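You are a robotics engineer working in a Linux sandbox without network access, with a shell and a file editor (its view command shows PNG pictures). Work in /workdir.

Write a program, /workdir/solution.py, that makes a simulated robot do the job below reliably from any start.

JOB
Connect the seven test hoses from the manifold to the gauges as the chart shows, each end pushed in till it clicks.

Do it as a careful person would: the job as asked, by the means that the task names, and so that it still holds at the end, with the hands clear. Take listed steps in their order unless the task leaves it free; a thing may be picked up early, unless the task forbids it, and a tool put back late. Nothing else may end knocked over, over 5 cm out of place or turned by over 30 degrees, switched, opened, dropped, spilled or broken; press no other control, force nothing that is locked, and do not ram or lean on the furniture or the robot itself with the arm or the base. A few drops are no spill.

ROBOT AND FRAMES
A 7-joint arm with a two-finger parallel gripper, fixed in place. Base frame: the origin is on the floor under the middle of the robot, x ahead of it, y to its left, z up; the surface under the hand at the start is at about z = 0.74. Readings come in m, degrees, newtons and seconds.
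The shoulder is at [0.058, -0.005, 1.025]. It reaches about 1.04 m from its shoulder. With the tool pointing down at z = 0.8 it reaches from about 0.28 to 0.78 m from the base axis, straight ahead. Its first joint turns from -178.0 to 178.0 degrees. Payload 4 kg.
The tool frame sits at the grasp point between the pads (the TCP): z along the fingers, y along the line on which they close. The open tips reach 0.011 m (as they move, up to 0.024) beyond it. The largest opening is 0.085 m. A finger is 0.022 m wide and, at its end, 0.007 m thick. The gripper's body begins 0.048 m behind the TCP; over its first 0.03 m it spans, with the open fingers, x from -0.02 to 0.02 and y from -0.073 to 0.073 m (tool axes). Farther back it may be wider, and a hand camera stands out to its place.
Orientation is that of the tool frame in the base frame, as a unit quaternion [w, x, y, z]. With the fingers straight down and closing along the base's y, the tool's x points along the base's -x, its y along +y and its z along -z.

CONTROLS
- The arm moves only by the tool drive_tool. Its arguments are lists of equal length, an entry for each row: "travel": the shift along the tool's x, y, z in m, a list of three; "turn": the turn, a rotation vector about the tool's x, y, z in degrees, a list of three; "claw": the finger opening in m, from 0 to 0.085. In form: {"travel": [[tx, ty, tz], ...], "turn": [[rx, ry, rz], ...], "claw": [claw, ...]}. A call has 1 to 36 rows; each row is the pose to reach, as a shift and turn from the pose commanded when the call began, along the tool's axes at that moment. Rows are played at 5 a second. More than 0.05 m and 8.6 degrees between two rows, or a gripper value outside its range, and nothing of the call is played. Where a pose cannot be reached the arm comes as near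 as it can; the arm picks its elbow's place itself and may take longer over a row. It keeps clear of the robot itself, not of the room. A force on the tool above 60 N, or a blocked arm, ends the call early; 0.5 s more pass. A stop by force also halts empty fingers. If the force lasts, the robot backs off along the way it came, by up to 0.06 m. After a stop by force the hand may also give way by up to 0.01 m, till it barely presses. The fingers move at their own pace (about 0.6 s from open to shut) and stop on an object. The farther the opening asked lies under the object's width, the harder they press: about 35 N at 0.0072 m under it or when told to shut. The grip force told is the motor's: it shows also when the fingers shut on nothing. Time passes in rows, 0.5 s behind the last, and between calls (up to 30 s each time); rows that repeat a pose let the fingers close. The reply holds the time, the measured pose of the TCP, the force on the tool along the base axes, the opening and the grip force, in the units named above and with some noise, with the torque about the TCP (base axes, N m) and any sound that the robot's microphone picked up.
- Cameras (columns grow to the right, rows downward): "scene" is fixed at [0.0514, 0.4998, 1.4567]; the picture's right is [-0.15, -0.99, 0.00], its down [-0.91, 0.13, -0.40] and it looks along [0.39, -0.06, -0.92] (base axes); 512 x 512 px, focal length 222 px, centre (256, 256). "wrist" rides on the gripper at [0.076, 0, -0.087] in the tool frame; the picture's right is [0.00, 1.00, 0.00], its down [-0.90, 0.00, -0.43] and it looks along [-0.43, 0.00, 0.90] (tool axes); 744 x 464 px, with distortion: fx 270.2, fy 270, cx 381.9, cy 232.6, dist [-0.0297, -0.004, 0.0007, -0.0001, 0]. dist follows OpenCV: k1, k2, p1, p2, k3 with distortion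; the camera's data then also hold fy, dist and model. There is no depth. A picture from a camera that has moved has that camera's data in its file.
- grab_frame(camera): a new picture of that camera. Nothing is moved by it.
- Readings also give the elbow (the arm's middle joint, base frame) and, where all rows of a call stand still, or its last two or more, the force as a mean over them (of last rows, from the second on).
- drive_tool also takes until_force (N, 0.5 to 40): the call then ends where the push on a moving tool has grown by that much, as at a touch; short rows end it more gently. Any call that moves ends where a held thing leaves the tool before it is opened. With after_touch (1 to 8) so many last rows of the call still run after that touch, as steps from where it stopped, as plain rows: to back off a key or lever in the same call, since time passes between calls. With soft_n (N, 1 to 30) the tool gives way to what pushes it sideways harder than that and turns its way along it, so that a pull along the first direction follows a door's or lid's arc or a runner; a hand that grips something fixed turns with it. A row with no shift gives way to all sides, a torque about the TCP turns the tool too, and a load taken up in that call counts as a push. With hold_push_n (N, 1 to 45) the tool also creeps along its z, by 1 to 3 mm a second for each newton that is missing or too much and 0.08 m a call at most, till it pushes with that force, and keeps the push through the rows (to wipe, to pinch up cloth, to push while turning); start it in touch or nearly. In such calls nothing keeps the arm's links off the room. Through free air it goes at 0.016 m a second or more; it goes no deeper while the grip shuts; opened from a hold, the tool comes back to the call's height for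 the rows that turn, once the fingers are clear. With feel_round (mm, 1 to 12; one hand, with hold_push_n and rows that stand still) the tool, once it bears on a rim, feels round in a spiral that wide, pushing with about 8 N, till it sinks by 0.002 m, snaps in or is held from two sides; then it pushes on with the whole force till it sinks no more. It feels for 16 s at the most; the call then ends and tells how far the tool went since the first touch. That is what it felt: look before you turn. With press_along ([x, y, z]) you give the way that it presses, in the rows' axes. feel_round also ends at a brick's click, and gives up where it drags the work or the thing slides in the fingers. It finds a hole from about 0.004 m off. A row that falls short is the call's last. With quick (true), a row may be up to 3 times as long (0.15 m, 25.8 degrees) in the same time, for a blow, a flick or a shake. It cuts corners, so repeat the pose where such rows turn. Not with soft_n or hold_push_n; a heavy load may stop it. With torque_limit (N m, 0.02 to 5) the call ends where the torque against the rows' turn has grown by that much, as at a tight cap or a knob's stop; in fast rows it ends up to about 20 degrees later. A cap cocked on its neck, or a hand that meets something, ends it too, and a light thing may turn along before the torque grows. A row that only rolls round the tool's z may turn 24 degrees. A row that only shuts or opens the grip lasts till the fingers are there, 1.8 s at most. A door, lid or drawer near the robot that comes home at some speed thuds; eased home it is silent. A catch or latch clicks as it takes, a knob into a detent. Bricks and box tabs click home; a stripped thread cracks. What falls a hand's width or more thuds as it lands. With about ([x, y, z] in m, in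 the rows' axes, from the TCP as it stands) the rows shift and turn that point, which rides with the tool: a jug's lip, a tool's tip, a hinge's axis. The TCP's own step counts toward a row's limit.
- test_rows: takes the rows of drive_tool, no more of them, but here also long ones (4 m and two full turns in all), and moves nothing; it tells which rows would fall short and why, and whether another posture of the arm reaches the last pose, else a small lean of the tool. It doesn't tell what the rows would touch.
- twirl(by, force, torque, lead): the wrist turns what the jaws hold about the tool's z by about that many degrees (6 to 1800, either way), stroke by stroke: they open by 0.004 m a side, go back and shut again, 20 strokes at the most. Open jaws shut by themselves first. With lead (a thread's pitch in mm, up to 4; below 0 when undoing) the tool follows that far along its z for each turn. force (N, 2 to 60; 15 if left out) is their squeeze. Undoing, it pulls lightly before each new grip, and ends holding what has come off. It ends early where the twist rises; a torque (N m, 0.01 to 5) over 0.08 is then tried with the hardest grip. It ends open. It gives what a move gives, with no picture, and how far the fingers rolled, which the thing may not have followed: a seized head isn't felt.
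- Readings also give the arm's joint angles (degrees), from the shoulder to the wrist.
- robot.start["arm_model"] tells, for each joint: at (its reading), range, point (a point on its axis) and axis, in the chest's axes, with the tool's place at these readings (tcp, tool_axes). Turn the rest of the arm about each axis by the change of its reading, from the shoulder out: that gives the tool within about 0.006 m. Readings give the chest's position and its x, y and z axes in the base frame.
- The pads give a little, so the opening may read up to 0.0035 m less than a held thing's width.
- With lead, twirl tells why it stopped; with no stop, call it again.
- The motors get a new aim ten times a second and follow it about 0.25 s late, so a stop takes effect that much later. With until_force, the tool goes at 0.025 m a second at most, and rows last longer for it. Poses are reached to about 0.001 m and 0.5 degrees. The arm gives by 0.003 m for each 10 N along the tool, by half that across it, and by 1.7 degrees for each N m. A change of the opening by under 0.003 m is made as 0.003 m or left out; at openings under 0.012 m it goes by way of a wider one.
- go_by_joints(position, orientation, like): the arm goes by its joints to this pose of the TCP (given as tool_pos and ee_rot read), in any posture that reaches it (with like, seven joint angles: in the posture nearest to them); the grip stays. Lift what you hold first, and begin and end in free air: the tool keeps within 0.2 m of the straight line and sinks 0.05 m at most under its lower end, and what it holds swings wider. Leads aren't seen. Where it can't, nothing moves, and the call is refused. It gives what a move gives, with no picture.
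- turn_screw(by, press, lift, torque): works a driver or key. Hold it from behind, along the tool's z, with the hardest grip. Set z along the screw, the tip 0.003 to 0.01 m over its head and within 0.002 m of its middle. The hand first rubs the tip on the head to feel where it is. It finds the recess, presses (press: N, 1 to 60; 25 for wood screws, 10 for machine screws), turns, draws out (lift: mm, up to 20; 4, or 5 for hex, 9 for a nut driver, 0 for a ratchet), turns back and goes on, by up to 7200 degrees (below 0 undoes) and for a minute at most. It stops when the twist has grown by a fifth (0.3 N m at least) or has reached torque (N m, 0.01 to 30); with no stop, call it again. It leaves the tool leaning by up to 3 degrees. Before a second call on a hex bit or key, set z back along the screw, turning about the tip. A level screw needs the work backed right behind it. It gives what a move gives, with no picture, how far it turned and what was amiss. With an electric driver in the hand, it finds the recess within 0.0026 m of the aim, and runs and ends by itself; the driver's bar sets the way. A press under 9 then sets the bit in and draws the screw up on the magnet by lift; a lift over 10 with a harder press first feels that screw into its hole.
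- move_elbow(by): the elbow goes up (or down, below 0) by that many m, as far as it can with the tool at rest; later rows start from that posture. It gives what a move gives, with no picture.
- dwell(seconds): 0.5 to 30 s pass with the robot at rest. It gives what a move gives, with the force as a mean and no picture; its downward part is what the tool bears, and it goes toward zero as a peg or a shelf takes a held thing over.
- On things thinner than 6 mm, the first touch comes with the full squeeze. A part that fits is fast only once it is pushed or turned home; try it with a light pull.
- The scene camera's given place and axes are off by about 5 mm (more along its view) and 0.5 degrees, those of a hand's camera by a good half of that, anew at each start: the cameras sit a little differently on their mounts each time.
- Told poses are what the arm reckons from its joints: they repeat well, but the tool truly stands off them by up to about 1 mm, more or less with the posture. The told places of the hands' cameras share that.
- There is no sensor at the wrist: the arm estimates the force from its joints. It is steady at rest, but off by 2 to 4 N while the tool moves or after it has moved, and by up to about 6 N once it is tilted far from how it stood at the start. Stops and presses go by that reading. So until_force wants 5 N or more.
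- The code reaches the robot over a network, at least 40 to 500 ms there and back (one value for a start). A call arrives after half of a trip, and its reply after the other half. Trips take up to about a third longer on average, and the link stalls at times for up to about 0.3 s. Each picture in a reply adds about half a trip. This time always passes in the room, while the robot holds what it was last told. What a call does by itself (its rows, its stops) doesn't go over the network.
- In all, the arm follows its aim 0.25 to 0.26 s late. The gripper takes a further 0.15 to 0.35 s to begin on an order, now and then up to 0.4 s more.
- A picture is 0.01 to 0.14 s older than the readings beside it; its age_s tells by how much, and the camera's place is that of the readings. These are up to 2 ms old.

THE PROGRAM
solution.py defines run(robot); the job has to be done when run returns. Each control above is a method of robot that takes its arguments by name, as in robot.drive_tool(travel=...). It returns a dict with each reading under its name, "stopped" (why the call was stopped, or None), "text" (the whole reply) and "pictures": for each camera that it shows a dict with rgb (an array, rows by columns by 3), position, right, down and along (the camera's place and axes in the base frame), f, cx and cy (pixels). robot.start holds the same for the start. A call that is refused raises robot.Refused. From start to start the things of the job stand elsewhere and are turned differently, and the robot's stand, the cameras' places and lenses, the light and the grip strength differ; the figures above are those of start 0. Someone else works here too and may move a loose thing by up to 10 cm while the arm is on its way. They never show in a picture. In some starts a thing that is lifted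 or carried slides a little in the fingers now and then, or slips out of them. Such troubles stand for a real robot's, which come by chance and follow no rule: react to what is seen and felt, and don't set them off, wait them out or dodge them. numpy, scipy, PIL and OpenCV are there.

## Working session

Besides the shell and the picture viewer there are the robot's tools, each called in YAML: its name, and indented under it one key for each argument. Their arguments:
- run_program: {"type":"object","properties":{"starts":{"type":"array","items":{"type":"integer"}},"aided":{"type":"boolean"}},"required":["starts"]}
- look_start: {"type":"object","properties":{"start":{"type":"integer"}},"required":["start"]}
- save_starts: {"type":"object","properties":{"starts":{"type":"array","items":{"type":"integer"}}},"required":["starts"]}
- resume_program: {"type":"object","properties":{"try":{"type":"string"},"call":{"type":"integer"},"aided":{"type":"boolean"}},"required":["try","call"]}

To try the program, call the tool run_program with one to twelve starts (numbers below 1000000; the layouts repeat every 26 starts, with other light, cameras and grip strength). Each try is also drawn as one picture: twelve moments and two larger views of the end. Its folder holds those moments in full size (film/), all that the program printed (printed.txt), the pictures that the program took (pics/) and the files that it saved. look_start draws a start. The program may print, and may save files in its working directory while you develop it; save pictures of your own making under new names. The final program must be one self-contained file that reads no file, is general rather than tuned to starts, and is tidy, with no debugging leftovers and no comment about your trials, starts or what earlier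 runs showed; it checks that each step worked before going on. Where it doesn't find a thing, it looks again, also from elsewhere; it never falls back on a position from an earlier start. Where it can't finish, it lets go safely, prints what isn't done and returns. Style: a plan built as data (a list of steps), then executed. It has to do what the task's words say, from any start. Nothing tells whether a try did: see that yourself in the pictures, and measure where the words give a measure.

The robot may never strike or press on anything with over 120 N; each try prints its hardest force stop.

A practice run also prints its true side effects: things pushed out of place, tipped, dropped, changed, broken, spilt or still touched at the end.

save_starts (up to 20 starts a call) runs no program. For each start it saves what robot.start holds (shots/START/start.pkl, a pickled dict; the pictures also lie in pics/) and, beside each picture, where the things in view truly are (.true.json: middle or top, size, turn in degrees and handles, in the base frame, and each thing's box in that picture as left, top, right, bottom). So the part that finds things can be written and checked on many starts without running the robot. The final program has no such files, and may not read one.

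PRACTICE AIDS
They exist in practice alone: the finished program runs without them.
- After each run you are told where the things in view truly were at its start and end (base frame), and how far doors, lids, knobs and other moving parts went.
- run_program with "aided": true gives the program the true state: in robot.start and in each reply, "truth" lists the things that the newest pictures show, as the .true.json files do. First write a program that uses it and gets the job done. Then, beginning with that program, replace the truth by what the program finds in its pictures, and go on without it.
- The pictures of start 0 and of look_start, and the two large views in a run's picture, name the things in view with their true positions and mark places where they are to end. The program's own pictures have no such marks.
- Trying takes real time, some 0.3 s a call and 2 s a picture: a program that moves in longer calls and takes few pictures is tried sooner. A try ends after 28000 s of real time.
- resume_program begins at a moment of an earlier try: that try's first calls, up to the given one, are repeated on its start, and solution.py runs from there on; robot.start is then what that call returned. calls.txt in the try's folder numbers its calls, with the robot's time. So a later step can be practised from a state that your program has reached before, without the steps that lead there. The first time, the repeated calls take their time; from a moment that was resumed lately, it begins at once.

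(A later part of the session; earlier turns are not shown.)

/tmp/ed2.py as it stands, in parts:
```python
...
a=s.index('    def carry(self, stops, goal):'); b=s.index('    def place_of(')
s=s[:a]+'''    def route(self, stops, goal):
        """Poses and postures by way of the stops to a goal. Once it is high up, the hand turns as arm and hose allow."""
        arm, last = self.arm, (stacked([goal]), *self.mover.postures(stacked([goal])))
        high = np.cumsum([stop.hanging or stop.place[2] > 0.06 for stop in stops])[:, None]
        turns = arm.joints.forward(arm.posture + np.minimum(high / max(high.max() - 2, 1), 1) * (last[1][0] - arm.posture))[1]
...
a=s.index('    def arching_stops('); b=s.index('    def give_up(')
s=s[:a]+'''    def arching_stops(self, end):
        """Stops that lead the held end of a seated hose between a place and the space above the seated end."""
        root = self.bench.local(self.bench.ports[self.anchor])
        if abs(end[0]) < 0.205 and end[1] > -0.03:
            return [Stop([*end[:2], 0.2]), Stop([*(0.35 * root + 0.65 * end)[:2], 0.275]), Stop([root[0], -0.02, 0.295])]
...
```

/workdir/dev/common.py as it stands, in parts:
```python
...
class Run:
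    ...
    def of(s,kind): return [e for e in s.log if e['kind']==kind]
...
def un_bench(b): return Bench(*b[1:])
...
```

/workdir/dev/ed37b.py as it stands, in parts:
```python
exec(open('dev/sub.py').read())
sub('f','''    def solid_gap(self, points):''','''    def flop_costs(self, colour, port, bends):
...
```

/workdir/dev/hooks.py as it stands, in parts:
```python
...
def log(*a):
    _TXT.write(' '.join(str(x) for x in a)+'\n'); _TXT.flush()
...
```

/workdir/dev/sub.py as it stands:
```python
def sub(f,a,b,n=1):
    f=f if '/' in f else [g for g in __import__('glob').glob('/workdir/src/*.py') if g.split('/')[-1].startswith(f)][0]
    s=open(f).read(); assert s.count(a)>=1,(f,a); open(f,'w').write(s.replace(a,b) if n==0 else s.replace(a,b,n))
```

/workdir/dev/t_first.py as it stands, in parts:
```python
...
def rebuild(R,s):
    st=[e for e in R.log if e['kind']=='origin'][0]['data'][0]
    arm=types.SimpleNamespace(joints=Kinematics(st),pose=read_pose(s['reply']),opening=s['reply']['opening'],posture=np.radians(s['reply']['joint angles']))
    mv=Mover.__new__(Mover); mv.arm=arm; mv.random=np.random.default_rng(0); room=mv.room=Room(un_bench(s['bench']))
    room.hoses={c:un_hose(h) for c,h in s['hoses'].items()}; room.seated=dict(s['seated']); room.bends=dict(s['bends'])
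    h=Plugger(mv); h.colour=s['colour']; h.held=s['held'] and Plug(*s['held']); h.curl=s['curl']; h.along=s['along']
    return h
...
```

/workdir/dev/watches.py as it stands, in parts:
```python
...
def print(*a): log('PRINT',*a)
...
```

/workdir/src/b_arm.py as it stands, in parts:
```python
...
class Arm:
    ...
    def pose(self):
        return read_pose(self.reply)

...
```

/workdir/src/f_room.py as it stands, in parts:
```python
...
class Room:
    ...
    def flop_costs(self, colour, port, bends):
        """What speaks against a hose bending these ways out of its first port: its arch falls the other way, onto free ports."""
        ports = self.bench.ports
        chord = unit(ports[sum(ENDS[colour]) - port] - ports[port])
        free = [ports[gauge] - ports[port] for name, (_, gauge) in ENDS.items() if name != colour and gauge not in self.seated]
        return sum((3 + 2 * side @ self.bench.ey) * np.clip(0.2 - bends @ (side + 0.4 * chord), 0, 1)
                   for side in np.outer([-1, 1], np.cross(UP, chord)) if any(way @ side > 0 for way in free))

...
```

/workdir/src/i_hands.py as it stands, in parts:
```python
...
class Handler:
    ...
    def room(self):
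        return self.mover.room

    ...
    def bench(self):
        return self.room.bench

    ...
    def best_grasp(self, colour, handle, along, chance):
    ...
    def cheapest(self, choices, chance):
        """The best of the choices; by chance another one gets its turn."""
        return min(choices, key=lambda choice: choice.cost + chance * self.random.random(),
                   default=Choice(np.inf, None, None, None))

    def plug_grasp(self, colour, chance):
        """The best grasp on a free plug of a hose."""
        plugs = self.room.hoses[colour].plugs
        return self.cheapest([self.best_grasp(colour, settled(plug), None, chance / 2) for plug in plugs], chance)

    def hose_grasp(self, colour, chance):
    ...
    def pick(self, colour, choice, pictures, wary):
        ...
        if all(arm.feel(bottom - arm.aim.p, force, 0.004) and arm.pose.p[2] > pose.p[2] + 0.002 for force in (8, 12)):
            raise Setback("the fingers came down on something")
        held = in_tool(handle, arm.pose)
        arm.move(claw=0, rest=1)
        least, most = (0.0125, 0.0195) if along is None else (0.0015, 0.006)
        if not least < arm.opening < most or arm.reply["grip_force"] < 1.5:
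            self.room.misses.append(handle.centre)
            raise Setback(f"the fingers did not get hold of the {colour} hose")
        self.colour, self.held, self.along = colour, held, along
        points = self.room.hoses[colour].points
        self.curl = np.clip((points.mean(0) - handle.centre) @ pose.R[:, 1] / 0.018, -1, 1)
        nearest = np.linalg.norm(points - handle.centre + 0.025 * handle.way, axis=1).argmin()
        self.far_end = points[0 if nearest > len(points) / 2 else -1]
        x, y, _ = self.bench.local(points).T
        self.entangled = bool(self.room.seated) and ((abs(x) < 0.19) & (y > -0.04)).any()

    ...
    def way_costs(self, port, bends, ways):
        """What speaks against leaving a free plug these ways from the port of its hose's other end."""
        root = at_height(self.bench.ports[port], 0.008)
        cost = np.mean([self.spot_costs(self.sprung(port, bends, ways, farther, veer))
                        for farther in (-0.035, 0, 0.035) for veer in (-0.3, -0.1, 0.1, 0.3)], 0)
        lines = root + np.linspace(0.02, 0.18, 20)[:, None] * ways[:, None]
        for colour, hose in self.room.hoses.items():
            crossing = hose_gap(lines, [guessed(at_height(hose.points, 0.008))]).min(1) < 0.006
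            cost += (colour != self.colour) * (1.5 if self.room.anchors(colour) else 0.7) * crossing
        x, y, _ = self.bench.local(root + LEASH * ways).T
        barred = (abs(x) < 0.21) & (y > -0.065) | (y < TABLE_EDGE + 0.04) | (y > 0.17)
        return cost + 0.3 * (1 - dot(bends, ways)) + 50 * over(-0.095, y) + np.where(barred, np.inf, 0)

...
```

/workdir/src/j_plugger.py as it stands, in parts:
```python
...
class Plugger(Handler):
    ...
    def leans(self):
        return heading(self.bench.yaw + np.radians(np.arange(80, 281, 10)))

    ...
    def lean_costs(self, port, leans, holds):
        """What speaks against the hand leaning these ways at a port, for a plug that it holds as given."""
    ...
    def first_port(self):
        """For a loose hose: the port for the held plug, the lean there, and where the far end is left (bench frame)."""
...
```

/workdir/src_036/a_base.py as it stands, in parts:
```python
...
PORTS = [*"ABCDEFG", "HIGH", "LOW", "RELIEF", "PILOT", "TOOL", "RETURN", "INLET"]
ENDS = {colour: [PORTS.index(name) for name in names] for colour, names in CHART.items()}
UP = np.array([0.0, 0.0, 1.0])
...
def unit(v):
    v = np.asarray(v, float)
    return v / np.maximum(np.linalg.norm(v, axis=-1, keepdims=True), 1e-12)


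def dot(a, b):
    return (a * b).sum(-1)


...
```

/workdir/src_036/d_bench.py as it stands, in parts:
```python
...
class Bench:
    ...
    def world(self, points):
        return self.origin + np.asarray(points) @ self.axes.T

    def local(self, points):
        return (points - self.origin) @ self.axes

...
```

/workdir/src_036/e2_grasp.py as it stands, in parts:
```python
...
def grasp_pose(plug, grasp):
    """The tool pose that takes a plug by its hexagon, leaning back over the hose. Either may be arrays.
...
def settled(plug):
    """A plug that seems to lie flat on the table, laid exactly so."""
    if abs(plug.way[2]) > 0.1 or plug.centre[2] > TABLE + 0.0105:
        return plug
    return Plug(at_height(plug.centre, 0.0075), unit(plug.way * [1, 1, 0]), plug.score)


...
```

```bash
cd /workdir && cat > dev/ed37c.py <<'EOF'
exec(open('dev/sub.py').read())
sub('i','''    def plug_grasp(self, colour, chance):
        """The best grasp on a free plug of a hose."""
        plugs = self.room.hoses[colour].plugs
        return self.cheapest([self.best_grasp(colour, settled(plug), None, chance / 2) for plug in plugs], chance)
''','''    def curl_from(self, colour, handle, grasp):
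        """How far a hose that is taken so curls to the hand's one side (1) or to the other (-1)."""
        aside = (self.room.hoses[colour].points.mean(0) - handle.centre) @ grasp_pose(handle, grasp).R[:, 1]
        return np.clip(aside / 0.018, -1, 1)

    def plug_grasp(self, colour, chance):
        """The best grasp on a free plug of a hose; of two, rather on the one from which it will arch well."""
        plugs, choices = self.room.hoses[colour].plugs, []
        for plug in plugs:
            choice = self.best_grasp(colour, settled(plug), None, chance / 2)
            bends = -self.curl_from(colour, choice.handle, choice.grasp) * self.bench.ex
            flop = self.room.flop_costs(colour, ENDS[colour][0], bends) if len(plugs) > 1 else 0
            choices.append(choice._replace(cost=choice.cost + 0.3 * flop))
        return self.cheapest(choices, chance)
''')
sub('i','''        self.colour, self.held, self.along = colour, held, along
        points = self.room.hoses[colour].points
        self.curl = np.clip((points.mean(0) - handle.centre) @ pose.R[:, 1] / 0.018, -1, 1)
''','''        self.colour, self.held, self.along, self.curl = colour, held, along, self.curl_from(colour, handle, grasp)
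        points = self.room.hoses[colour].points
''')
sub('i','''        return cost + 0.3 * (1 - dot(bends, ways)) + 50''','''        return cost + np.interp(dot(bends, ways), [-1, -0.4, 1], [2, 0.42, 0]) + 50''')
EOF
python3 dev/ed37c.py && cat > dev/t_first2.py <<'EOF'
exec(open('/workdir/dev/t_first.py').read().split("if __name__")[0])
tot=[]
for d in sorted(glob.glob('/workdir/runs/'+sys.argv[1])):
    R=Run(d.split('/')[-1]); last=None
    for e in R.of('state'):
        if e['at']=='plug_grasp': last=e
        if e['at']!='first_port': continue
        g=rebuild(R,last['state']); col=last['args'][0]
        cs=[g.best_grasp(col,settled(p),None,0) for p in g.room.hoses[col].plugs]; ch=g.plug_grasp(col,0)
        h=rebuild(R,e['state']); old=h.curl; h.curl=g.curl_from(col,ch.handle,ch.grasp)
        try: port,lean,land=h.first_port()
        except Setback: continue
        bends=h.curl*np.cross(lean,UP); w=lean@h.bench.axes
        lc=h.lean_costs(port,h.leans,h.held); lc=lc[np.argmax(h.leans@lean)]-lc.min()
        way=unit((h.bench.world(land)-h.bench.ports[port])*[1,1,0])
        wc=h.way_costs(port,bends[None],way[None])[0]
        fl=float(h.room.flop_costs(h.colour,port,bends)); tot.append((fl,bends@way))
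        print(d[-7:],'%4d %-6s'%(e['call'],h.colour),'%-30s'%' '.join('%.1f/t%.0f/c%.1f'%(c.cost,np.degrees(c.grasp.tilt),g.curl_from(col,c.handle,c.grasp)) for c in cs),'c%4.1f>%4.1f'%(old,h.curl),'%-6s lean %4.0f land (%4.0f %4.0f) lc %.1f wc %.1f bw %4.1f flop %.1f'%(PORTS[port],np.degrees(np.arctan2(w[1],w[0])),land[0]*1000,land[1]*1000,lc,wc,bends@way,fl),flush=True)
tot=np.array(tot); print(len(tot),(tot[:,0]>0.5).sum(),(tot[:,0]>1.5).sum(),(tot[:,0]>2.5).sum(),'against',(tot[:,1]<-0.6).sum())
EOF
export OMP_NUM_THREADS=1 OPENBLAS_NUM_THREADS=1; (python3 dev/t_first2.py '036_start[23]*' > /tmp/f1.txt & python3 dev/t_first2.py '036_start4*' > /tmp/f2.txt; wait); cat /tmp/f1.txt /tmp/f2.txt
```

```text
start28   42 white  0.4/t45/c-1.0 0.7/t45/c1.0     c-1.0> 1.0 INLET  lean -180 land ( 347   93) lc 0.0 wc 1.4 bw -0.2 flop 0.0
start28  123 black  0.0/t56/c-1.0                  c-1.0>-1.0 G      lean   10 land ( -51 -108) lc 0.0 wc 1.6 bw -0.3 flop 0.0
start28  230 yellow 0.0/t56/c1.0 0.0/t56/c-1.0     c-1.0> 1.0 C      lean  170 land ( 141 -107) lc 0.0 wc 1.8 bw -0.3 flop 0.0
start28  450 orange 0.0/t56/c1.0 0.0/t56/c-0.4     c-0.3> 1.0 F      lean  -50 land (-112  -74) lc 0.0 wc 0.5 bw  0.9 flop 0.0
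start28  686 orange 2.4/t0/c1.0 0.8/t45/c-1.0      c-1.0>-1.0 F      lean -150 land ( 276  108) lc 1.0 wc 0.8 bw -0.0 flop 1.0
start28  794 orange 0.0/t56/c-1.0 1.0/t45/c1.0     c-1.0>-1.0 F      lean -150 land ( 298  -55) lc 0.3 wc 2.0 bw  0.7 flop 1.0
start28  887 orange 0.4/t45/c1.0                   c 1.0> 1.0 F      lean -150 land ( 285  -90) lc 0.0 wc 2.1 bw -0.8 flop 0.0
start31   42 black  0.2/t45/c1.0 0.8/t35/c-1.0     c 1.0> 1.0 G      lean -150 land ( 347   37) lc 0.0 wc 0.4 bw -0.3 flop 0.0
start31  142 yellow 0.0/t56/c0.1 3.8/t20/c-1.0     c 0.1> 0.1 C      lean  -30 land (-259  -19) lc 0.0 wc 1.1 bw  0.0 flop 1.4
start31  228 orange 0.8/t35/c1.0 0.3/t45/c-1.0     c-1.0>-1.0 F      lean -140 land ( 298  -56) lc 0.0 wc 0.8 bw  0.8 flop 3.4
start31  314 red    1.3/t35/c-0.8 0.4/t45/c0.3     c 0.4> 0.3 A      lean  170 land (  60  -91) lc 0.0 wc 0.9 bw -0.1 flop 0.4
start31  412 white  1.0/t35/c-0.6                  c-0.5>-0.6 E      lean -130 land ( 247  -74) lc 0.0 wc 0.1 bw  0.6 flop 3.6
start31  494 green  1.6/t35/c1.0 0.7/t45/c-1.0     c-1.0>-1.0 D      lean -120 land ( 202  -74) lc 0.0 wc 0.2 bw  1.0 flop 1.8
start31  579 blue   1.1/t56/c-1.0 1.0/t45/c1.0     c 1.0> 1.0 B      lean -110 land (-266  123) lc 0.0 wc 1.5 bw  1.0 flop 0.0
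start31  612 blue   0.1/t56/c0.7                   c 0.8> 0.7 B      lean -110 land (-266  123) lc 0.0 wc 3.1 bw  0.7 flop 0.0
start34   50 black  0.0/t56/c-1.0 0.0/t56/c1.0     c 1.0>-1.0 RETURN lean -150 land ( 298   75) lc 0.0 wc 0.1 bw  0.7 flop 0.0
start34  154 yellow 0.0/t56/c1.0 0.1/t56/c-1.0     c 1.0> 1.0 C      lean  170 land ( 141 -107) lc 0.0 wc 2.2 bw -0.3 flop 0.5
start34  267 orange 0.1/t56/c-1.0 0.2/t45/c0.9     c-1.0>-1.0 PILOT  lean -170 land (  38  -82) lc 0.0 wc 2.0 bw  1.0 flop 1.1
start34  381 red    0.4/t45/c1.0 0.2/t45/c-0.8     c-0.8>-0.8 A      lean  -30 land (-347   37) lc 1.8 wc 0.9 bw -0.3 flop 0.0
start34  520 white  0.0/t56/c-1.0 0.2/t45/c1.0     c-1.0> 1.0 E      lean -130 land ( 240  -90) lc 0.0 wc 2.2 bw -1.0 flop 0.0
start34  643 green  1.6/t35/c-1.0 2.2/t10/c1.0     c-1.0>-1.0 D      lean -120 land ( 195  -90) lc 0.0 wc 0.4 bw  1.0 flop 1.8
start34  732 blue   0.5/t45/c1.0 0.3/t45/c-1.0     c-1.0>-1.0 B      lean -120 land ( 105  -90) lc 0.5 wc 0.7 bw  1.0 flop 0.0
start35   42 white  0.1/t56/c1.0 1.7/t56/c-1.0     c 1.0> 1.0 INLET  lean -180 land ( 330   39) lc 0.0 wc 0.7 bw -0.4 flop 0.0
start35  294 black  0.4/t45/c1.0 0.0/t56/c-0.5     c-0.4> 1.0 G      lean  -50 land ( -67  -73) lc 0.0 wc 0.4 bw  0.9 flop 0.0
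start35  437 yellow 0.0/t56/c-1.0 2.2/t45/c1.0     c-1.0>-1.0 C      lean  -30 land (-260    0) lc 1.2 wc 2.3 bw -0.5 flop 0.0
start35  524 orange 2.9/t35/c1.0 0.9/t45/c-1.0     c-1.0>-1.0 F      lean  -60 land ( 266  123) lc 0.0 wc 1.5 bw  1.0 flop 1.9
start35  648 red    2.1/t20/c-1.0 0.4/t56/c1.0     c 1.0> 1.0 A      lean -110 land (-311  123) lc 0.2 wc 1.1 bw  1.0 flop 0.0
start35  764 green  0.4/t45/c-1.0 0.1/t56/c0.9     c 0.9> 0.9 D      lean  -40 land (-195  -91) lc 0.8 wc 0.6 bw  0.8 flop 0.0
start35  850 blue   0.7/t45/c-1.0 0.0/t56/c0.4     c 0.2> 0.4 B      lean -110 land (-276  108) lc 0.0 wc 1.7 bw  0.3 flop 0.0
start37   42 white  0.0/t56/c1.0 1.5/t56/c-1.0     c 1.0> 1.0 E      lean  170 land ( 259  -18) lc 0.0 wc 1.4 bw  0.1 flop 0.0
start37  250 black  0.2/t45/c1.0 0.2/t45/c1.0      c 1.0> 1.0 G      lean  -60 land ( -67  -74) lc 0.0 wc 0.4 bw  1.0 flop 0.0
start37  369 yellow 0.0/t56/c0.2 0.0/t56/c0.2      c 0.2> 0.2 C      lean  170 land ( 150  -90) lc 0.0 wc 1.5 bw -0.1 flop 0.1
start37  550 orange 4.8/t45/c-0.7 3.7/t35/c-1.0    c-1.0>-1.0 F      lean -110 land ( 298  -55) lc 1.4 wc 1.5 bw  1.0 flop 1.9
start37  690 red    0.0/t56/c1.0 0.1/t56/c1.0      c 1.0> 1.0 A      lean -110 land (-321  107) lc 0.3 wc 1.9 bw  1.0 flop 0.0
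start37  785 green  0.0/t56/c-1.0 0.0/t56/c-1.0    c-1.0>-1.0 D      lean -140 land ( 202  -73) lc 0.1 wc 1.8 bw  0.9 flop 1.3
start37  964 blue   1.6/t35/c0.8 1.6/t35/c0.8      c 0.8> 0.8 B      lean  -70 land (-285   90) lc 0.8 wc 0.9 bw  0.6 flop 0.0
start38  859 black  0.0/t56/c1.0 3.0/t45/c-1.0     c 1.0> 1.0 G      lean -170 land ( 349  -19) lc 0.0 wc 1.6 bw -0.3 flop 0.0
start38 1030 white  0.0/t56/c1.0 0.0/t56/c-1.0     c 1.0> 1.0 E      lean  -60 land (-157  -74) lc 1.0 wc 0.3 bw  1.0 flop 0.6
start38 1120 orange 3.6/t45/c1.0 2.8/t45/c-0.9     c-0.8>-0.9 F      lean  -60 land (-105  -91) lc 0.0 wc 2.2 bw -0.9 flop 1.9
start38 1248 red    0.3/t45/c-0.9 0.2/t45/c0.9     c 0.9> 0.9 A      lean  -40 land (-337  -74) lc 0.0 wc 0.3 bw  0.8 flop 3.2
start38 1359 green  0.5/t45/c0.4 inf/t56/c-0.8     c 0.4> 0.4 D      lean -140 land ( 186 -107) lc 0.0 wc 2.8 bw -0.4 flop 0.3
start38 1445 blue   0.2/t45/c-0.8 0.2/t45/c-0.8    c-0.8>-0.8 B      lean  -50 land (-292  -74) lc 0.1 wc 1.3 bw -0.7 flop 0.0
42 14 8 3 against 4
start41   42 white  0.6/t45/c-1.0 0.6/t45/c1.0     c-1.0> 1.0 E      lean  170 land ( 257  -37) lc 0.0 wc 0.8 bw  0.0 flop 0.0
start41   54 white  0.4/t45/c1.0 0.6/t45/c-1.0     c-1.0> 1.0 E      lean  170 land ( 257  -37) lc 0.0 wc 0.8 bw  0.0 flop 0.0
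start41  214 black  0.9/t45/c1.0                   c 1.0> 1.0 G      lean  -50 land ( -67  -74) lc 0.0 wc 0.4 bw  0.9 flop 0.0
start41  333 yellow 0.7/t45/c0.7                   c 0.8> 0.7 C      lean  -70 land (-259   18) lc 1.0 wc 1.2 bw  0.7 flop 0.1
start41  461 orange 0.0/t56/c-1.0 0.0/t56/c1.0     c-1.0> 1.0 F      lean -130 land ( 298  -55) lc 1.0 wc 1.9 bw -0.9 flop 0.0
start41  601 red    0.0/t56/c-0.9 0.0/t56/c1.0     c 1.0> 1.0 A      lean  170 land (  51 -107) lc 0.1 wc 1.8 bw -0.3 flop 0.0
start41  715 green  1.1/t45/c-1.0 1.1/t45/c-1.0    c-1.0>-1.0 D      lean -120 land ( 202  -73) lc 0.3 wc 0.2 bw  1.0 flop 1.8
start41  838 blue   0.1/t66/c-1.0 0.0/t56/c1.0     c 1.0> 1.0 B      lean  -70 land (-298  -56) lc 1.1 wc 0.0 bw  1.0 flop 0.0
start43   42 white  2.2/t10/c-1.0 0.0/t56/c0.7     c 0.8> 0.7 E      lean -170 land ( 257   39) lc 0.0 wc 1.2 bw  0.0 flop 0.0
start43  131 black  0.1/t56/c1.0                   c 1.0> 1.0 G      lean  -20 land ( -59  -92) lc 0.0 wc 0.7 bw  0.7 flop 0.0
start43  284 yellow 0.0/t56/c1.0 0.0/t56/c-1.0     c-1.0> 1.0 C      lean -150 land ( 142 -106) lc 0.0 wc 2.9 bw -0.9 flop 0.0
start43  424 orange 1.6/t45/c-0.0 0.4/t56/c1.0     c 1.0> 1.0 F      lean  -60 land (-112  -75) lc 1.8 wc 0.4 bw  1.0 flop 0.0
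start43  523 orange 0.2/t45/c-1.0                  c-1.0>-1.0 F      lean -120 land ( 285  -90) lc 0.5 wc 0.8 bw  1.0 flop 1.8
start43  632 red    0.8/t45/c1.0 0.4/t45/c-0.8     c-1.0> 1.0 A      lean -120 land (  60  -90) lc 0.0 wc 2.8 bw -1.0 flop 0.0
start43  961 green  0.8/t56/c0.6                   c 0.6> 0.6 D      lean -130 land ( 195  -90) lc 0.6 wc 2.9 bw -0.5 flop 0.0
start43 1085 blue   0.0/t56/c0.8                   c 0.8> 0.8 B      lean -120 land ( 105  -90) lc 1.3 wc 2.4 bw -0.8 flop 0.0
start44   94 red    0.0/t56/c-1.0 0.3/t56/c1.0     c-0.9> 1.0 RELIEF lean  -40 land (-240   39) lc 0.0 wc 0.9 bw  0.9 flop 0.0
start44  204 green  2.9/t35/c-1.0 0.2/t45/c1.0     c 1.0> 1.0 D      lean -150 land ( 212   37) lc 0.2 wc 1.7 bw -0.3 flop 0.0
start44  290 orange 0.5/t45/c1.0 0.0/t56/c-0.1     c-0.1>-0.1 F      lean   10 land (-105  -91) lc 0.0 wc 0.8 bw -0.0 flop 0.8
start44  414 yellow 2.7/t10/c-0.9 2.1/t35/c0.6     c 0.6> 0.6 C      lean -120 land ( 150  -91) lc 0.0 wc 1.8 bw -0.6 flop 1.6
start44  506 black  1.9/t56/c1.0                   c 1.0> 1.0 G      lean -150 land ( 343   55) lc 3.9 wc 0.8 bw -0.3 flop 0.0
start44  702 white  1.6/t35/c-1.0                  c-1.0>-1.0 E      lean -130 land ( 253  -56) lc 0.2 wc 1.5 bw  0.9 flop 4.1
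start44  926 blue   0.5/t45/c1.0 0.3/t45/c-1.0     c-1.0>-1.0 B      lean  -70 land (-298  -55) lc 0.9 wc 2.0 bw -1.0 flop 0.0
start45   42 white  0.0/t56/c-1.0 0.0/t56/c1.0     c 1.0> 1.0 E      lean  170 land ( 240  -91) lc 0.0 wc 1.0 bw -0.3 flop 0.0
start45  136 black  1.0/t45/c0.9 2.2/t35/c-1.0     c 1.0> 0.9 G      lean  -50 land ( -67  -73) lc 0.0 wc 0.4 bw  0.9 flop 0.0
start45  254 yellow 0.0/t56/c1.0 0.6/t56/c-1.0     c 1.0> 1.0 C      lean  170 land ( 141 -108) lc 0.2 wc 1.7 bw -0.3 flop 0.0
start45  370 orange 0.2/t45/c-0.9 4.9/t20/c0.9     c-1.0>-0.9 F      lean -120 land ( 298  -56) lc 0.0 wc 0.7 bw  0.9 flop 1.7
start45  462 red    0.1/t56/c-1.0 0.0/t56/c0.9     c 0.9> 0.9 A      lean  -90 land (-349   19) lc 0.3 wc 1.0 bw  0.9 flop 0.0
start46   42 white  0.6/t45/c1.0 0.4/t45/c-1.0     c-1.0> 1.0 E      lean  170 land ( 240  -90) lc 0.0 wc 1.3 bw -0.3 flop 0.0
start46  124 black  0.2/t45/c-1.0 0.2/t45/c1.0     c 1.0> 1.0 G      lean  -50 land ( -67  -75) lc 0.0 wc 0.8 bw  0.9 flop 0.0
start46  216 yellow 0.2/t45/c1.0 0.8/t35/c-1.0     c 1.0> 1.0 C      lean  170 land ( 142 -107) lc 0.0 wc 1.8 bw -0.3 flop 0.0
start46  302 orange 0.2/t45/c1.0 0.2/t45/c-1.0     c 1.0> 1.0 F      lean  -60 land (-112  -75) lc 0.0 wc 1.1 bw  1.0 flop 0.0
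start46  393 red    0.0/t56/c-1.0 0.0/t56/c1.0     c 1.0> 1.0 A      lean -120 land (-312  122) lc 0.8 wc 0.6 bw  1.0 flop 0.0
start46  484 green  1.0/t35/c1.0 0.8/t35/c-1.0     c-1.0> 1.0 D      lean  -50 land (-202  -75) lc 0.0 wc 2.7 bw  0.9 flop 0.0
start46 1500 blue   0.2/t45/c1.0 1.2/t45/c-1.0     c 1.0>-1.0 B      lean -130 land ( 105  -90) lc 0.0 wc 0.7 bw  1.0 flop 0.1
start49   42 white  0.7/t56/c-1.0 0.0/t56/c1.0     c 1.0> 1.0 E      lean  170 land ( 259  -18) lc 0.0 wc 1.4 bw  0.1 flop 0.0
start49  243 black  1.1/t45/c-1.0 0.2/t45/c1.0     c 1.0> 1.0 G      lean  -50 land ( -67  -74) lc 0.0 wc 0.5 bw  0.9 flop 0.0
start49  373 yellow 0.0/t56/c-1.0 0.0/t56/c1.0     c-1.0> 1.0 C      lean  -90 land (-253   55) lc 2.3 wc 0.6 bw  1.0 flop 0.0
start49  705 orange 1.1/t35/c-1.0 0.0/t56/c-1.0    c-1.0>-1.0 PILOT  lean  180 land (  20  -84) lc 0.0 wc 2.3 bw  1.0 flop 0.0
start49  849 red    0.0/t56/c1.0 1.6/t35/c-0.4     c 1.0> 1.0 A      lean -110 land (-330   90) lc 0.7 wc 0.5 bw  1.0 flop 0.0
start49  972 green  1.0/t56/c1.0 0.0/t56/c-0.4     c-0.5>-0.4 D      lean -130 land ( 195  -90) lc 0.2 wc 0.7 bw  0.4 flop 0.9
start49 1062 blue   0.5/t45/c1.0 0.4/t45/c-1.0     c-1.0>-1.0 B      lean -120 land ( 105  -90) lc 0.1 wc 0.7 bw  1.0 flop 0.0
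42 7 5 1 against 6
```

```bash
cd /workdir && cat > dev/t_wrap.py <<'EOF'
exec(open('/workdir/dev/common.py').read())
n=0
for d in sorted(glob.glob('/workdir/runs/03[346]_start*')):
    R=Run(d.split('/')[-1]); txt=open(d+'/log.txt').read().splitlines()
    for e in R.of('state'):
        if e['at']!='pick': continue
        s=e['state']; col=e['args'][0]; b=un_bench(s['bench'])
        anch=[p for p,c in s['seated'].items() if c==col]
        pts=b.local(s['hoses'][col][0]); n+=1
        for p in s['seated']:
            if p in anch: continue
            off=(pts-b.local(b.ports[p]))@[1,1j,0]; a=np.unwrap(np.angle(off)); w=np.degrees(a[-1]-a[0])
            if np.degrees(np.ptp(a))>150:
                k=abs(off).argmin()
                i=[i for i,l in enumerate(txt) if l.startswith('%d '%(e['call']+1)) or l.startswith('!%d '%(e['call']+1))][0]
                tr=[l[:70] for l in txt[i:i+45] if 'SNAG' in l or 'pop' in l or 'PRINT' in l]
                print(d[-11:],e['call'],col,[PORTS[q] for q in anch],'round',PORTS[p],'%.0f/%.0f'%(w,np.degrees(np.ptp(a))),'near',(pts[k]*1000).round(),'end',(pts[-1]*1000).round(),'seen %.2f'%s['hoses'][col][1].mean(),tr[:2])
print(n)
EOF
python3 dev/t_wrap.py
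```

```text
/034_start1 473 white [] round G 212/222 near [136.  -1.  54.] end [51. 54. 36.] seen 0.42 ['PRINT clear the way for the orange hose: the fingers did not get hold ', 'PRINT clear the way for the orange hose: there is no place to lay a ho']
/034_start1 753 green ['D'] round G -227/228 near [142.   2.  72.] end [169. -56.  28.] seen 0.43 []
/034_start1 753 green ['D'] round F -193/193 near [83. 24. 78.] end [169. -56.  28.] seen 0.43 []
/034_start1 1000 white [] round F 236/236 near [ 92.  -2. 112.] end [ 93.   1. 107.] seen 0.51 ['PRINT plug in one end of the white hose: the white plug is no longer w']
/034_start1 1176 white [] round G -177/178 near [126.  26. 127.] end [192.  12. 105.] seen 0.51 ['PRINT plug in one end of the white hose: the fingers did not get hold ']
/034_start1 1176 white [] round F -185/188 near [ 87.  11. 107.] end [192.  12. 105.] seen 0.51 ['PRINT plug in one end of the white hose: the fingers did not get hold ']
/034_start1 1176 white [] round D 160/168 near [ -1. -18.  45.] end [192.  12. 105.] seen 0.51 ['PRINT plug in one end of the white hose: the fingers did not get hold ']
034_start10 372 yellow ['TOOL'] round INLET 178/179 near [110. 100. 115.] end [207. 127.   8.] seen 0.64 []
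034_start10 372 yellow ['TOOL'] round RETURN 179/181 near [ 86. 118. 110.] end [207. 127.   8.] seen 0.64 []
034_start10 390 yellow ['TOOL'] round INLET 187/188 near [119. 101. 125.] end [244. 145.  11.] seen 0.60 ['PRINT plug in both ends of the yellow hose: the plug did not stay in p']
034_start10 390 yellow ['TOOL'] round RETURN 184/185 near [ 82. 119. 114.] end [244. 145.  11.] seen 0.60 ['PRINT plug in both ends of the yellow hose: the plug did not stay in p']
034_start10 432 yellow ['TOOL'] round RETURN -147/159 near [ 84. 141. 136.] end [209. 206.   3.] seen 0.65 ['PRINT plug in both ends of the yellow hose: the yellow plug is no long']
034_start10 460 yellow ['TOOL'] round INLET 154/169 near [134. 110.  87.] end [307.  48.   6.] seen 0.68 []
034_start10 460 yellow ['TOOL'] round RETURN 158/172 near [ 84. 118. 100.] end [307.  48.   6.] seen 0.68 []
034_start10 921 green ['D'] round E 143/206 near [ 42.  -2. 106.] end [149. -65.  25.] seen 0.40 []
034_start10 921 green ['D'] round F 130/231 near [ 86. -17. 112.] end [149. -65.  25.] seen 0.40 []
034_start10 939 green ['D'] round E -209/209 near [ 40.   8. 123.] end [184. -77.  22.] seen 0.63 []
034_start10 939 green ['D'] round F -219/219 near [ 71.  26. 129.] end [184. -77.  22.] seen 0.63 []
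034_start10 1062 blue ['B'] round A 180/180 near [-101.    6.  111.] end [-244.  -19.   32.] seen 0.49 []
034_start13 187 white ['E'] round G 153/234 near [136.  -6. 103.] end [210. -28.  18.] seen 0.42 []
034_start13 204 white ['E'] round G -208/209 near [138.  37. 107.] end [274. -75.  16.] seen 0.61 []
034_start13 425 orange ['F'] round INLET 101/154 near [129. 110.  72.] end [207. 106.  28.] seen 0.67 []
034_start13 652 green ['D'] round G -203/203 near [155.  10.  50.] end [176. -40.  26.] seen 0.47 []
034_start13 652 green ['D'] round F -161/161 near [70. 35. 84.] end [176. -40.  26.] seen 0.47 []
034_start13 670 green ['D'] round G -225/227 near [153.   2.  64.] end [198. -89.  19.] seen 0.46 []
034_start13 670 green ['D'] round F -192/192 near [85. 16. 80.] end [198. -89.  19.] seen 0.46 []
034_start13 786 blue ['B'] round A 216/216 near [-130.   21.   96.] end [-173.  -44.   21.] seen 0.55 []
034_start16 537 red ['A'] round C -212/212 near [-63.  34. 116.] end [ 52. -62.  31.] seen 0.52 []
034_start16 716 green ['D'] round G 100/157 near [113. -11.  54.] end [147. -60.  26.] seen 0.42 []
034_start16 716 green ['D'] round F -228/229 near [107.   5.  60.] end [147. -60.  26.] seen 0.42 []
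034_start16 819 blue ['B'] round C -333/334 near [-45.   4. 111.] end [-131.  -45.   11.] seen 0.60 []
034_start16 1144 white ['INLET'] round G -284/289 near [140. -31.  48.] end [82. 13. 49.] seen 0.50 ['PRINT plug in both ends of the white hose: the fingers did not get hol']
034_start16 1144 white ['INLET'] round F -310/310 near [78. -8. 51.] end [82. 13. 49.] seen 0.50 ['PRINT plug in both ends of the white hose: the fingers did not get hol']
034_start16 1374 white ['INLET'] round G -210/217 near [155. -12.  50.] end [  68. -119.    2.] seen 0.53 ['!1388 drive 3094.6 8 q [-24, 61, 69, 87, -58, 73, -87] (197.7 34.8 75.', 'PRINT plug in both ends of the white hose: a plug was pulled out of it']
034_start16 1374 white ['INLET'] round F -172/172 near [127. -43.  48.] end [  68. -119.    2.] seen 0.53 ['!1388 drive 3094.6 8 q [-24, 61, 69, 87, -58, 73, -87] (197.7 34.8 75.', 'PRINT plug in both ends of the white hose: a plug was pulled out of it']
034_start16 1458 white [] round TOOL 230/273 near [ 47. 133.  82.] end [-20. 122.  54.] seen 0.45 ['PRINT plug in both ends of the white hose: the fingers did not get hol']
034_start16 1458 white [] round PILOT -132/162 near [-20. 122.  54.] end [-20. 122.  54.] seen 0.45 ['PRINT plug in both ends of the white hose: the fingers did not get hol']
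034_start17 477 yellow ['C'] round E -229/348 near [ 47.   2. 136.] end [100. -67.   8.] seen 0.62 []
034_start17 609 orange ['F'] round G 183/183 near [165. -25.  17.] end [184.   3.   8.] seen 0.37 ['PRINT plug in both ends of the orange hose: a hose is caught on someth', '!622 drive 1382.6 8 q [-64, 33, 14, 75, 0, 67, -79] (181.0 22.7 233.8)']
034_start17 968 green ['D'] round C 266/267 near [-56.   2. 103.] end [-47. -27.  52.] seen 0.68 []
034_start17 1102 blue ['B'] round C 148/151 near [-55. -15. 118.] end [111. -96.  24.] seen 0.65 ['PRINT plug in both ends of the blue hose: the fingers did not get hold']
034_start19 463 orange ['F'] round G -197/197 near [131.   8.  99.] end [247. -38.  12.] seen 0.44 []
034_start19 575 orange ['F'] round G -224/228 near [133.   1. 102.] end [242. -66.   7.] seen 0.44 []
034_start19 693 orange ['F'] round G -207/216 near [121.  19. 113.] end [229. -51.   8.] seen 0.67 []
034_start19 720 orange ['F'] round E -62/154 near [ 67. -20. 105.] end [ 64. -36.  48.] seen 0.61 []
034_start19 1085 green ['D'] round E -211/217 near [47.  2. 73.] end [143. -58.  28.] seen 0.38 []
034_start19 1085 green ['D'] round G 98/163 near [122.  -3.  57.] end [143. -58.  28.] seen 0.38 []
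034_start19 1085 green ['D'] round F -227/229 near [90.  8. 41.] end [143. -58.  28.] seen 0.38 []
034_start24 625 orange ['F'] round G -293/322 near [131.   8. 125.] end [104. -42.  32.] seen 0.52 []
034_start24 861 green ['D'] round E -223/223 near [37.  8. 93.] end [133. -52.  25.] seen 0.47 []
034_start24 861 green ['D'] round G 85/163 near [132.   1. 138.] end [133. -52.  25.] seen 0.47 []
034_start24 861 green ['D'] round F -235/237 near [102.  -1.  82.] end [133. -52.  25.] seen 0.47 []
034_start24 991 blue ['B'] round E 82/152 near [22. -2. 77.] end [ 36. -40.  34.] seen 0.56 []
034_start24 991 blue ['B'] round C -195/200 near [-64.  18. 117.] end [ 36. -40.  34.] seen 0.56 []
034_start24 991 blue ['B'] round D -222/224 near [22.  2. 81.] end [ 36. -40.  34.] seen 0.56 []
034_start25 175 black ['RETURN'] round INLET -185/185 near [118. 159.  94.] end [250. 100.  19.] seen 0.38 []
034_start25 911 green ['D'] round E -225/225 near [ 46.   1. 112.] end [ 163. -128.   17.] seen 0.69 []
034_start25 911 green ['D'] round F -239/239 near [ 87.   5. 114.] end [ 163. -128.   17.] seen 0.69 []
034_start25 1004 blue ['HIGH'] round A 109/188 near [-139.    9.   56.] end [-206.  -25.   21.] seen 0.57 []
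034_start25 1095 black ['RETURN'] round INLET -297/297 near [131. 145. 103.] end [92. 45. 62.] seen 0.75 []
034_start25 1113 black ['RETURN'] round INLET -211/213 near [120. 150.  96.] end [272.  32.   8.] seen 0.49 []
/034_start3 224 black ['G'] round E 231/232 near [48.  1. 85.] end [-22. -85.  20.] seen 0.43 []
/034_start3 399 yellow ['C'] round E -42/151 near [34. -6. 52.] end [27. 16. 50.] seen 0.67 []
/034_start3 602 orange ['F'] round E 203/203 near [ 51.  15. 113.] end [-75. -71.  23.] seen 0.61 []
/034_start3 602 orange ['F'] round C -116/198 near [-34.  -1.  53.] end [-75. -71.  23.] seen 0.61 []
/034_start3 843 green ['D'] round E 155/203 near [ 42.  -1. 117.] end [154. -69.  21.] seen 0.43 []
/034_start3 843 green ['D'] round G 467/467 near [137.  -7. 116.] end [154. -69.  21.] seen 0.43 []
/034_start3 843 green ['D'] round F 136/213 near [ 89.  -8. 113.] end [154. -69.  21.] seen 0.43 []
/034_start3 959 blue ['B'] round A 187/187 near [-92.  -2.  85.] end [-215.   -7.   11.] seen 0.52 []
/034_start4 357 red ['A'] round C -221/223 near [-58.  20. 110.] end [ 32. -68.  17.] seen 0.65 ['PRINT plug in both ends of the red hose: the hand was stopped']
/034_start4 369 red ['A'] round C -225/225 near [-60.  43. 102.] end [ 20. -60.  26.] seen 0.40 []
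/034_start4 561 white ['E'] round F -180/180 near [ 55.  -5. 103.] end [185.  14.  18.] seen 0.41 []
/034_start4 561 white ['E'] round G -168/168 near [162.  33.  24.] end [185.  14.  18.] seen 0.41 []
/034_start4 705 green ['D'] round F -173/179 near [99.  2. 58.] end [132. -65.  23.] seen 0.57 []
/034_start4 705 green ['D'] round G 125/166 near [124.  13. 112.] end [132. -65.  23.] seen 0.57 []
/034_start4 723 green ['D'] round F -226/228 near [ 83.  23. 114.] end [178. -92.   9.] seen 0.69 []
/034_start4 723 green ['D'] round G -245/254 near [150.  -2.  74.] end [178. -92.   9.] seen 0.69 []
/034_start4 723 green ['D'] round E -214/214 near [ 42.  13. 112.] end [178. -92.   9.] seen 0.69 []
/034_start4 835 blue ['B'] round LOW -56/162 near [-88. 130. 113.] end [-172.   84.   33.] seen 0.60 []
/034_start6 185 black ['G'] round E 222/226 near [ 62.  37. 120.] end [-16. -68.  23.] seen 0.61 []
/034_start6 342 yellow ['C'] round E -216/216 near [ 44.  46. 131.] end [113. -47.  29.] seen 0.50 []
/034_start6 470 orange ['F'] round G 164/165 near [121. -14.  92.] end [287. -48.   9.] seen 0.68 []
/034_start6 775 green ['D'] round E 152/156 near [40. -5. 85.] end [193. -90.   7.] seen 0.68 []
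/034_start6 875 blue ['B'] round C -304/318 near [-37. -13.  55.] end [-97. -49.  25.] seen 0.60 []
/034_start7 650 green ['D'] round E -188/188 near [ 47.   5. 129.] end [179. -42.  24.] seen 0.46 []
/034_start7 650 green ['D'] round G -220/220 near [157.   8.  50.] end [179. -42.  24.] seen 0.46 []
/034_start7 650 green ['D'] round F -200/200 near [ 87.  13. 129.] end [179. -42.  24.] seen 0.46 []
/034_start7 767 blue ['B'] round A 188/188 near [-92.   1.  98.] end [-229.  -16.   33.] seen 0.51 []
036_start28 269 yellow ['C'] round E 107/219 near [46. -4. 86.] end [ 71. -74.  22.] seen 0.50 []
036_start28 519 orange ['F'] round G -187/187 near [127.  19. 112.] end [230.  -3.  21.] seen 0.64 []
036_start28 571 orange ['F'] round G -210/210 near [101.  13. 100.] end [191. -30.  20.] seen 0.51 ['< 585 SNAG on the way to (-123.4 -95.4 90.0)', '< 587 SNAG on the way to (-101.0 -63.5 42.6)']
036_start31 267 orange ['F'] round G 150/152 near [125. -18. 112.] end [247. -67.  20.] seen 0.65 []
036_start31 448 white ['E'] round F 156/156 near [81. -7. 44.] end [231. -97.   7.] seen 0.46 []
036_start31 532 green ['D'] round G 99/213 near [134.   7. 116.] end [146. -70.  20.] seen 0.48 []
036_start31 532 green ['D'] round F 129/220 near [90. -6. 54.] end [146. -70.  20.] seen 0.48 []
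036_start31 532 green ['D'] round E -174/174 near [44.  1. 67.] end [146. -70.  20.] seen 0.48 []
036_start31 671 blue ['B'] round C 33/151 near [-48.  15.  70.] end [-116.  -44.   34.] seen 0.56 []
036_start34 313 orange ['F'] round G 160/162 near [121. -20. 103.] end [230. -24.   8.] seen 0.55 []
036_start34 331 orange ['F'] round G 164/164 near [113. -14. 106.] end [280. -50.   7.] seen 0.69 []
036_start34 573 white ['E'] round G -224/224 near [172.   3. 114.] end [197. -60.  32.] seen 0.42 []
036_start34 573 white ['E'] round F -209/209 near [ 72.  32. 114.] end [197. -60.  32.] seen 0.42 []
036_start34 592 white ['E'] round G -207/212 near [134.  29. 117.] end [239. -83.  21.] seen 0.50 []
036_start34 592 white ['E'] round F -189/196 near [ 83.  29. 100.] end [239. -83.  21.] seen 0.50 []
036_start34 684 green ['D'] round G 112/193 near [127.   2.  59.] end [168. -97.  18.] seen 0.63 []
036_start34 684 green ['D'] round F -226/230 near [ 79.  27. 103.] end [168. -97.  18.] seen 0.63 []
036_start34 684 green ['D'] round E -209/215 near [ 41.  10. 111.] end [168. -97.  18.] seen 0.63 []
036_start34 770 blue ['B'] round A 153/153 near [-141.   31.   53.] end [-171.   20.   39.] seen 0.68 []
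036_start35 478 yellow ['TOOL'] round INLET -158/158 near [183. 182.  55.] end [216. 160.  29.] seen 0.63 []
036_start35 478 yellow ['TOOL'] round RETURN -163/163 near [ 57. 150. 101.] end [216. 160.  29.] seen 0.63 []
036_start35 563 orange ['F'] round INLET -262/269 near [140. 140.  60.] end [249. 105.  13.] seen 0.69 []
036_start35 580 orange ['F'] round G -203/203 near [109.  23. 100.] end [267. -40.  14.] seen 0.59 []
036_start35 805 green ['D'] round C 223/225 near [-47.   1. 104.] end [-122.  -75.   27.] seen 0.41 []
036_start35 805 green ['D'] round A -80/200 near [-135.    0.   96.] end [-122.  -75.   27.] seen 0.41 []
036_start35 907 blue ['B'] round A 186/190 near [-133.   17.  115.] end [-252.  -44.   22.] seen 0.61 []
036_start37 287 black ['G'] round E 237/238 near [ 55.  22. 116.] end [-11. -85.  15.] seen 0.61 []
036_start37 586 orange ['F'] round G -220/230 near [132.   8. 117.] end [ 264. -106.    8.] seen 0.69 []
036_start37 852 green ['D'] round E -208/212 near [33. 16. 75.] end [175. -64.  33.] seen 0.42 []
036_start37 852 green ['D'] round G 121/206 near [132.   2.  85.] end [175. -64.  33.] seen 0.42 []
036_start37 852 green ['D'] round F -218/220 near [132.   2.  85.] end [175. -64.  33.] seen 0.42 []
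036_start38 1397 green ['D'] round G 77/153 near [135.  -3. 130.] end [113. -42.  35.] seen 0.48 []
036_start38 1397 green ['D'] round E -161/161 near [44. 33. 76.] end [113. -42.  35.] seen 0.48 []
036_start38 1397 green ['D'] round F -218/218 near [99.  4. 61.] end [113. -42.  35.] seen 0.48 []
036_start38 1483 blue ['B'] round A -105/162 near [-130.   -5.   69.] end [-159.  -66.   32.] seen 0.52 []
036_start41 525 orange ['F'] round G 155/155 near [126. -14. 113.] end [288. -75.   8.] seen 0.64 ['< 533 SNAG on the way to (160.5 -67.8 269.1)', '< 535 SNAG on the way to (-72.3 119.1 216.1)']
036_start41 752 green ['D'] round E 154/185 near [ 42.  -6. 120.] end [153. -56.  20.] seen 0.64 []
036_start41 752 green ['D'] round F 139/186 near [ 88. -16. 146.] end [153. -56.  20.] seen 0.64 []
036_start41 769 green ['D'] round E 154/162 near [ 38. -12. 122.] end [202. -82.  21.] seen 0.67 []
036_start41 878 blue ['B'] round A 191/197 near [-121.   16.  107.] end [-275.  -51.   16.] seen 0.63 []
036_start43 323 yellow ['C'] round E -215/225 near [ 46.   3. 112.] end [116. -64.  26.] seen 0.44 []
036_start43 679 red ['A'] round C 136/214 near [-47.  -9.  97.] end [ 21. -58.  31.] seen 0.39 ['< 689 SNAG on the way to (-64.8 -92.3 280.5)', '< 689 SNAG on the way to (-64.8 -92.3 280.5)']
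036_start43 703 red ['A'] round C -281/281 near [-44.   3. 114.] end [-53. -52.  10.] seen 0.63 ['PRINT plug in both ends of the red hose: there is no way to carry a ho']
036_start43 740 red ['A'] round C 134/180 near [-47.  -3. 123.] end [ 49. -97.   7.] seen 0.66 []
036_start43 1000 green ['D'] round E -221/251 near [ 49.   6. 118.] end [ 89. -56.  19.] seen 0.66 []
036_start43 1126 blue ['B'] round C -162/162 near [-53.  25.  99.] end [ 22. -39.  36.] seen 0.48 []
036_start43 1126 blue ['B'] round D -222/222 near [ 8.  1. 78.] end [ 22. -39.  36.] seen 0.48 []
036_start44 243 green ['D'] round A 212/213 near [-145.    2.   70.] end [-168.  -52.   30.] seen 0.46 []
036_start44 456 yellow ['C'] round D -169/169 near [-8. 16. 80.] end [107. -40.  36.] seen 0.41 []
036_start44 456 yellow ['C'] round F -241/241 near [95.  3. 66.] end [107. -40.  36.] seen 0.41 []
036_start44 579 black ['G'] round F -159/160 near [113. -20.  93.] end [-24. -44.   2.] seen 0.66 ['< 595 SNAG on the way to (270.1 -20.9 90.0)', '< 597 SNAG on the way to (258.6 -23.3 55.8)']
036_start44 755 white ['E'] round F 132/154 near [ 92.  -6. 103.] end [ 187. -101.    7.] seen 0.58 []
036_start44 852 white ['E'] round F 149/179 near [88. -6. 96.] end [179. -63.  11.] seen 0.57 ['< 860 SNAG on the way to (90.5 -66.1 267.6)', '< 863 SNAG on the way to (238.1 -125.1 106.9)']
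036_start44 852 white ['E'] round G 127/163 near [134.  -6. 110.] end [179. -63.  11.] seen 0.57 ['< 860 SNAG on the way to (90.5 -66.1 267.6)', '< 863 SNAG on the way to (238.1 -125.1 106.9)']
036_start44 964 blue ['B'] round A 159/174 near [-104.   11.  113.] end [-224.    2.    8.] seen 0.52 []
036_start44 982 blue ['B'] round A 167/173 near [-115.   31.  112.] end [-178.    5.   21.] seen 0.55 []
036_start45 180 black ['G'] round E 224/224 near [ 4. -2. 56.] end [-23. -71.  22.] seen 0.49 []
036_start45 408 orange ['F'] round G -200/200 near [129.   9. 115.] end [261. -50.  19.] seen 0.57 []
036_start45 500 red ['A'] round C -1/159 near [-38.  -0. 114.] end [-29. -42.  37.] seen 0.52 []
036_start46 163 black ['G'] round E -139/232 near [ 49.  -6. 106.] end [-17. -72.  22.] seen 0.43 []
036_start46 252 yellow ['C'] round E 136/194 near [ 41.  -3. 116.] end [121. -80.  18.] seen 0.53 []
036_start46 345 orange ['F'] round E 204/204 near [ 45.  11. 125.] end [-31. -34.  39.] seen 0.51 []
036_start46 523 green ['LOW'] round C 116/208 near [-46.   3.  92.] end [-89. -41.  35.] seen 0.64 ['< 549 SNAG on the way to (-147.3 -6.7 270.7)', '< 551 SNAG on the way to (38.8 -31.3 173.2)']
036_start46 541 green ['LOW'] round A -268/272 near [-142.   -6.   60.] end [-249.   36.   14.] seen 0.69 ['< 549 SNAG on the way to (-147.3 -6.7 270.7)', '< 551 SNAG on the way to (38.8 -31.3 173.2)']
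036_start49 281 black ['G'] round E -132/191 near [ 46.  -1. 145.] end [-25. -79.  24.] seen 0.59 []
036_start49 742 orange ['F'] round G 55/183 near [135.  -3.  86.] end [106. -40.  35.] seen 0.64 ['< 756 SNAG on the way to (298.9 -105.8 90.0)', '< 758 SNAG on the way to (232.3 -64.5 37.0)']
036_start49 774 orange ['F'] round G -214/219 near [130.   8.  48.] end [ 269. -104.    5.] seen 0.47 []
036_start49 791 orange ['F'] round G 150/206 near [137.  -2.  51.] end [284. -86.  17.] seen 0.52 []
036_start49 1012 green ['D'] round E -201/213 near [ 42.   9. 114.] end [158. -76.  22.] seen 0.62 []
036_start49 1012 green ['D'] round G -248/260 near [142.   1. 107.] end [158. -76.  22.] seen 0.62 []
036_start49 1012 green ['D'] round F -221/228 near [ 91.  24. 129.] end [158. -76.  22.] seen 0.62 []
036_start49 1131 blue ['B'] round A 176/176 near [-124.   22.   87.] end [-168.    9.   23.] seen 0.44 ['PRINT plug in both ends of the blue hose: the fingers did not get hold']
036_start49 1143 blue ['B'] round A 184/184 near [-137.   34.  100.] end [-180.  -14.   21.] seen 0.53 []
036_start49 1163 blue ['B'] round A -158/186 near [-133.   -0.  109.] end [-296.  -61.   21.] seen 0.64 []
632
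```

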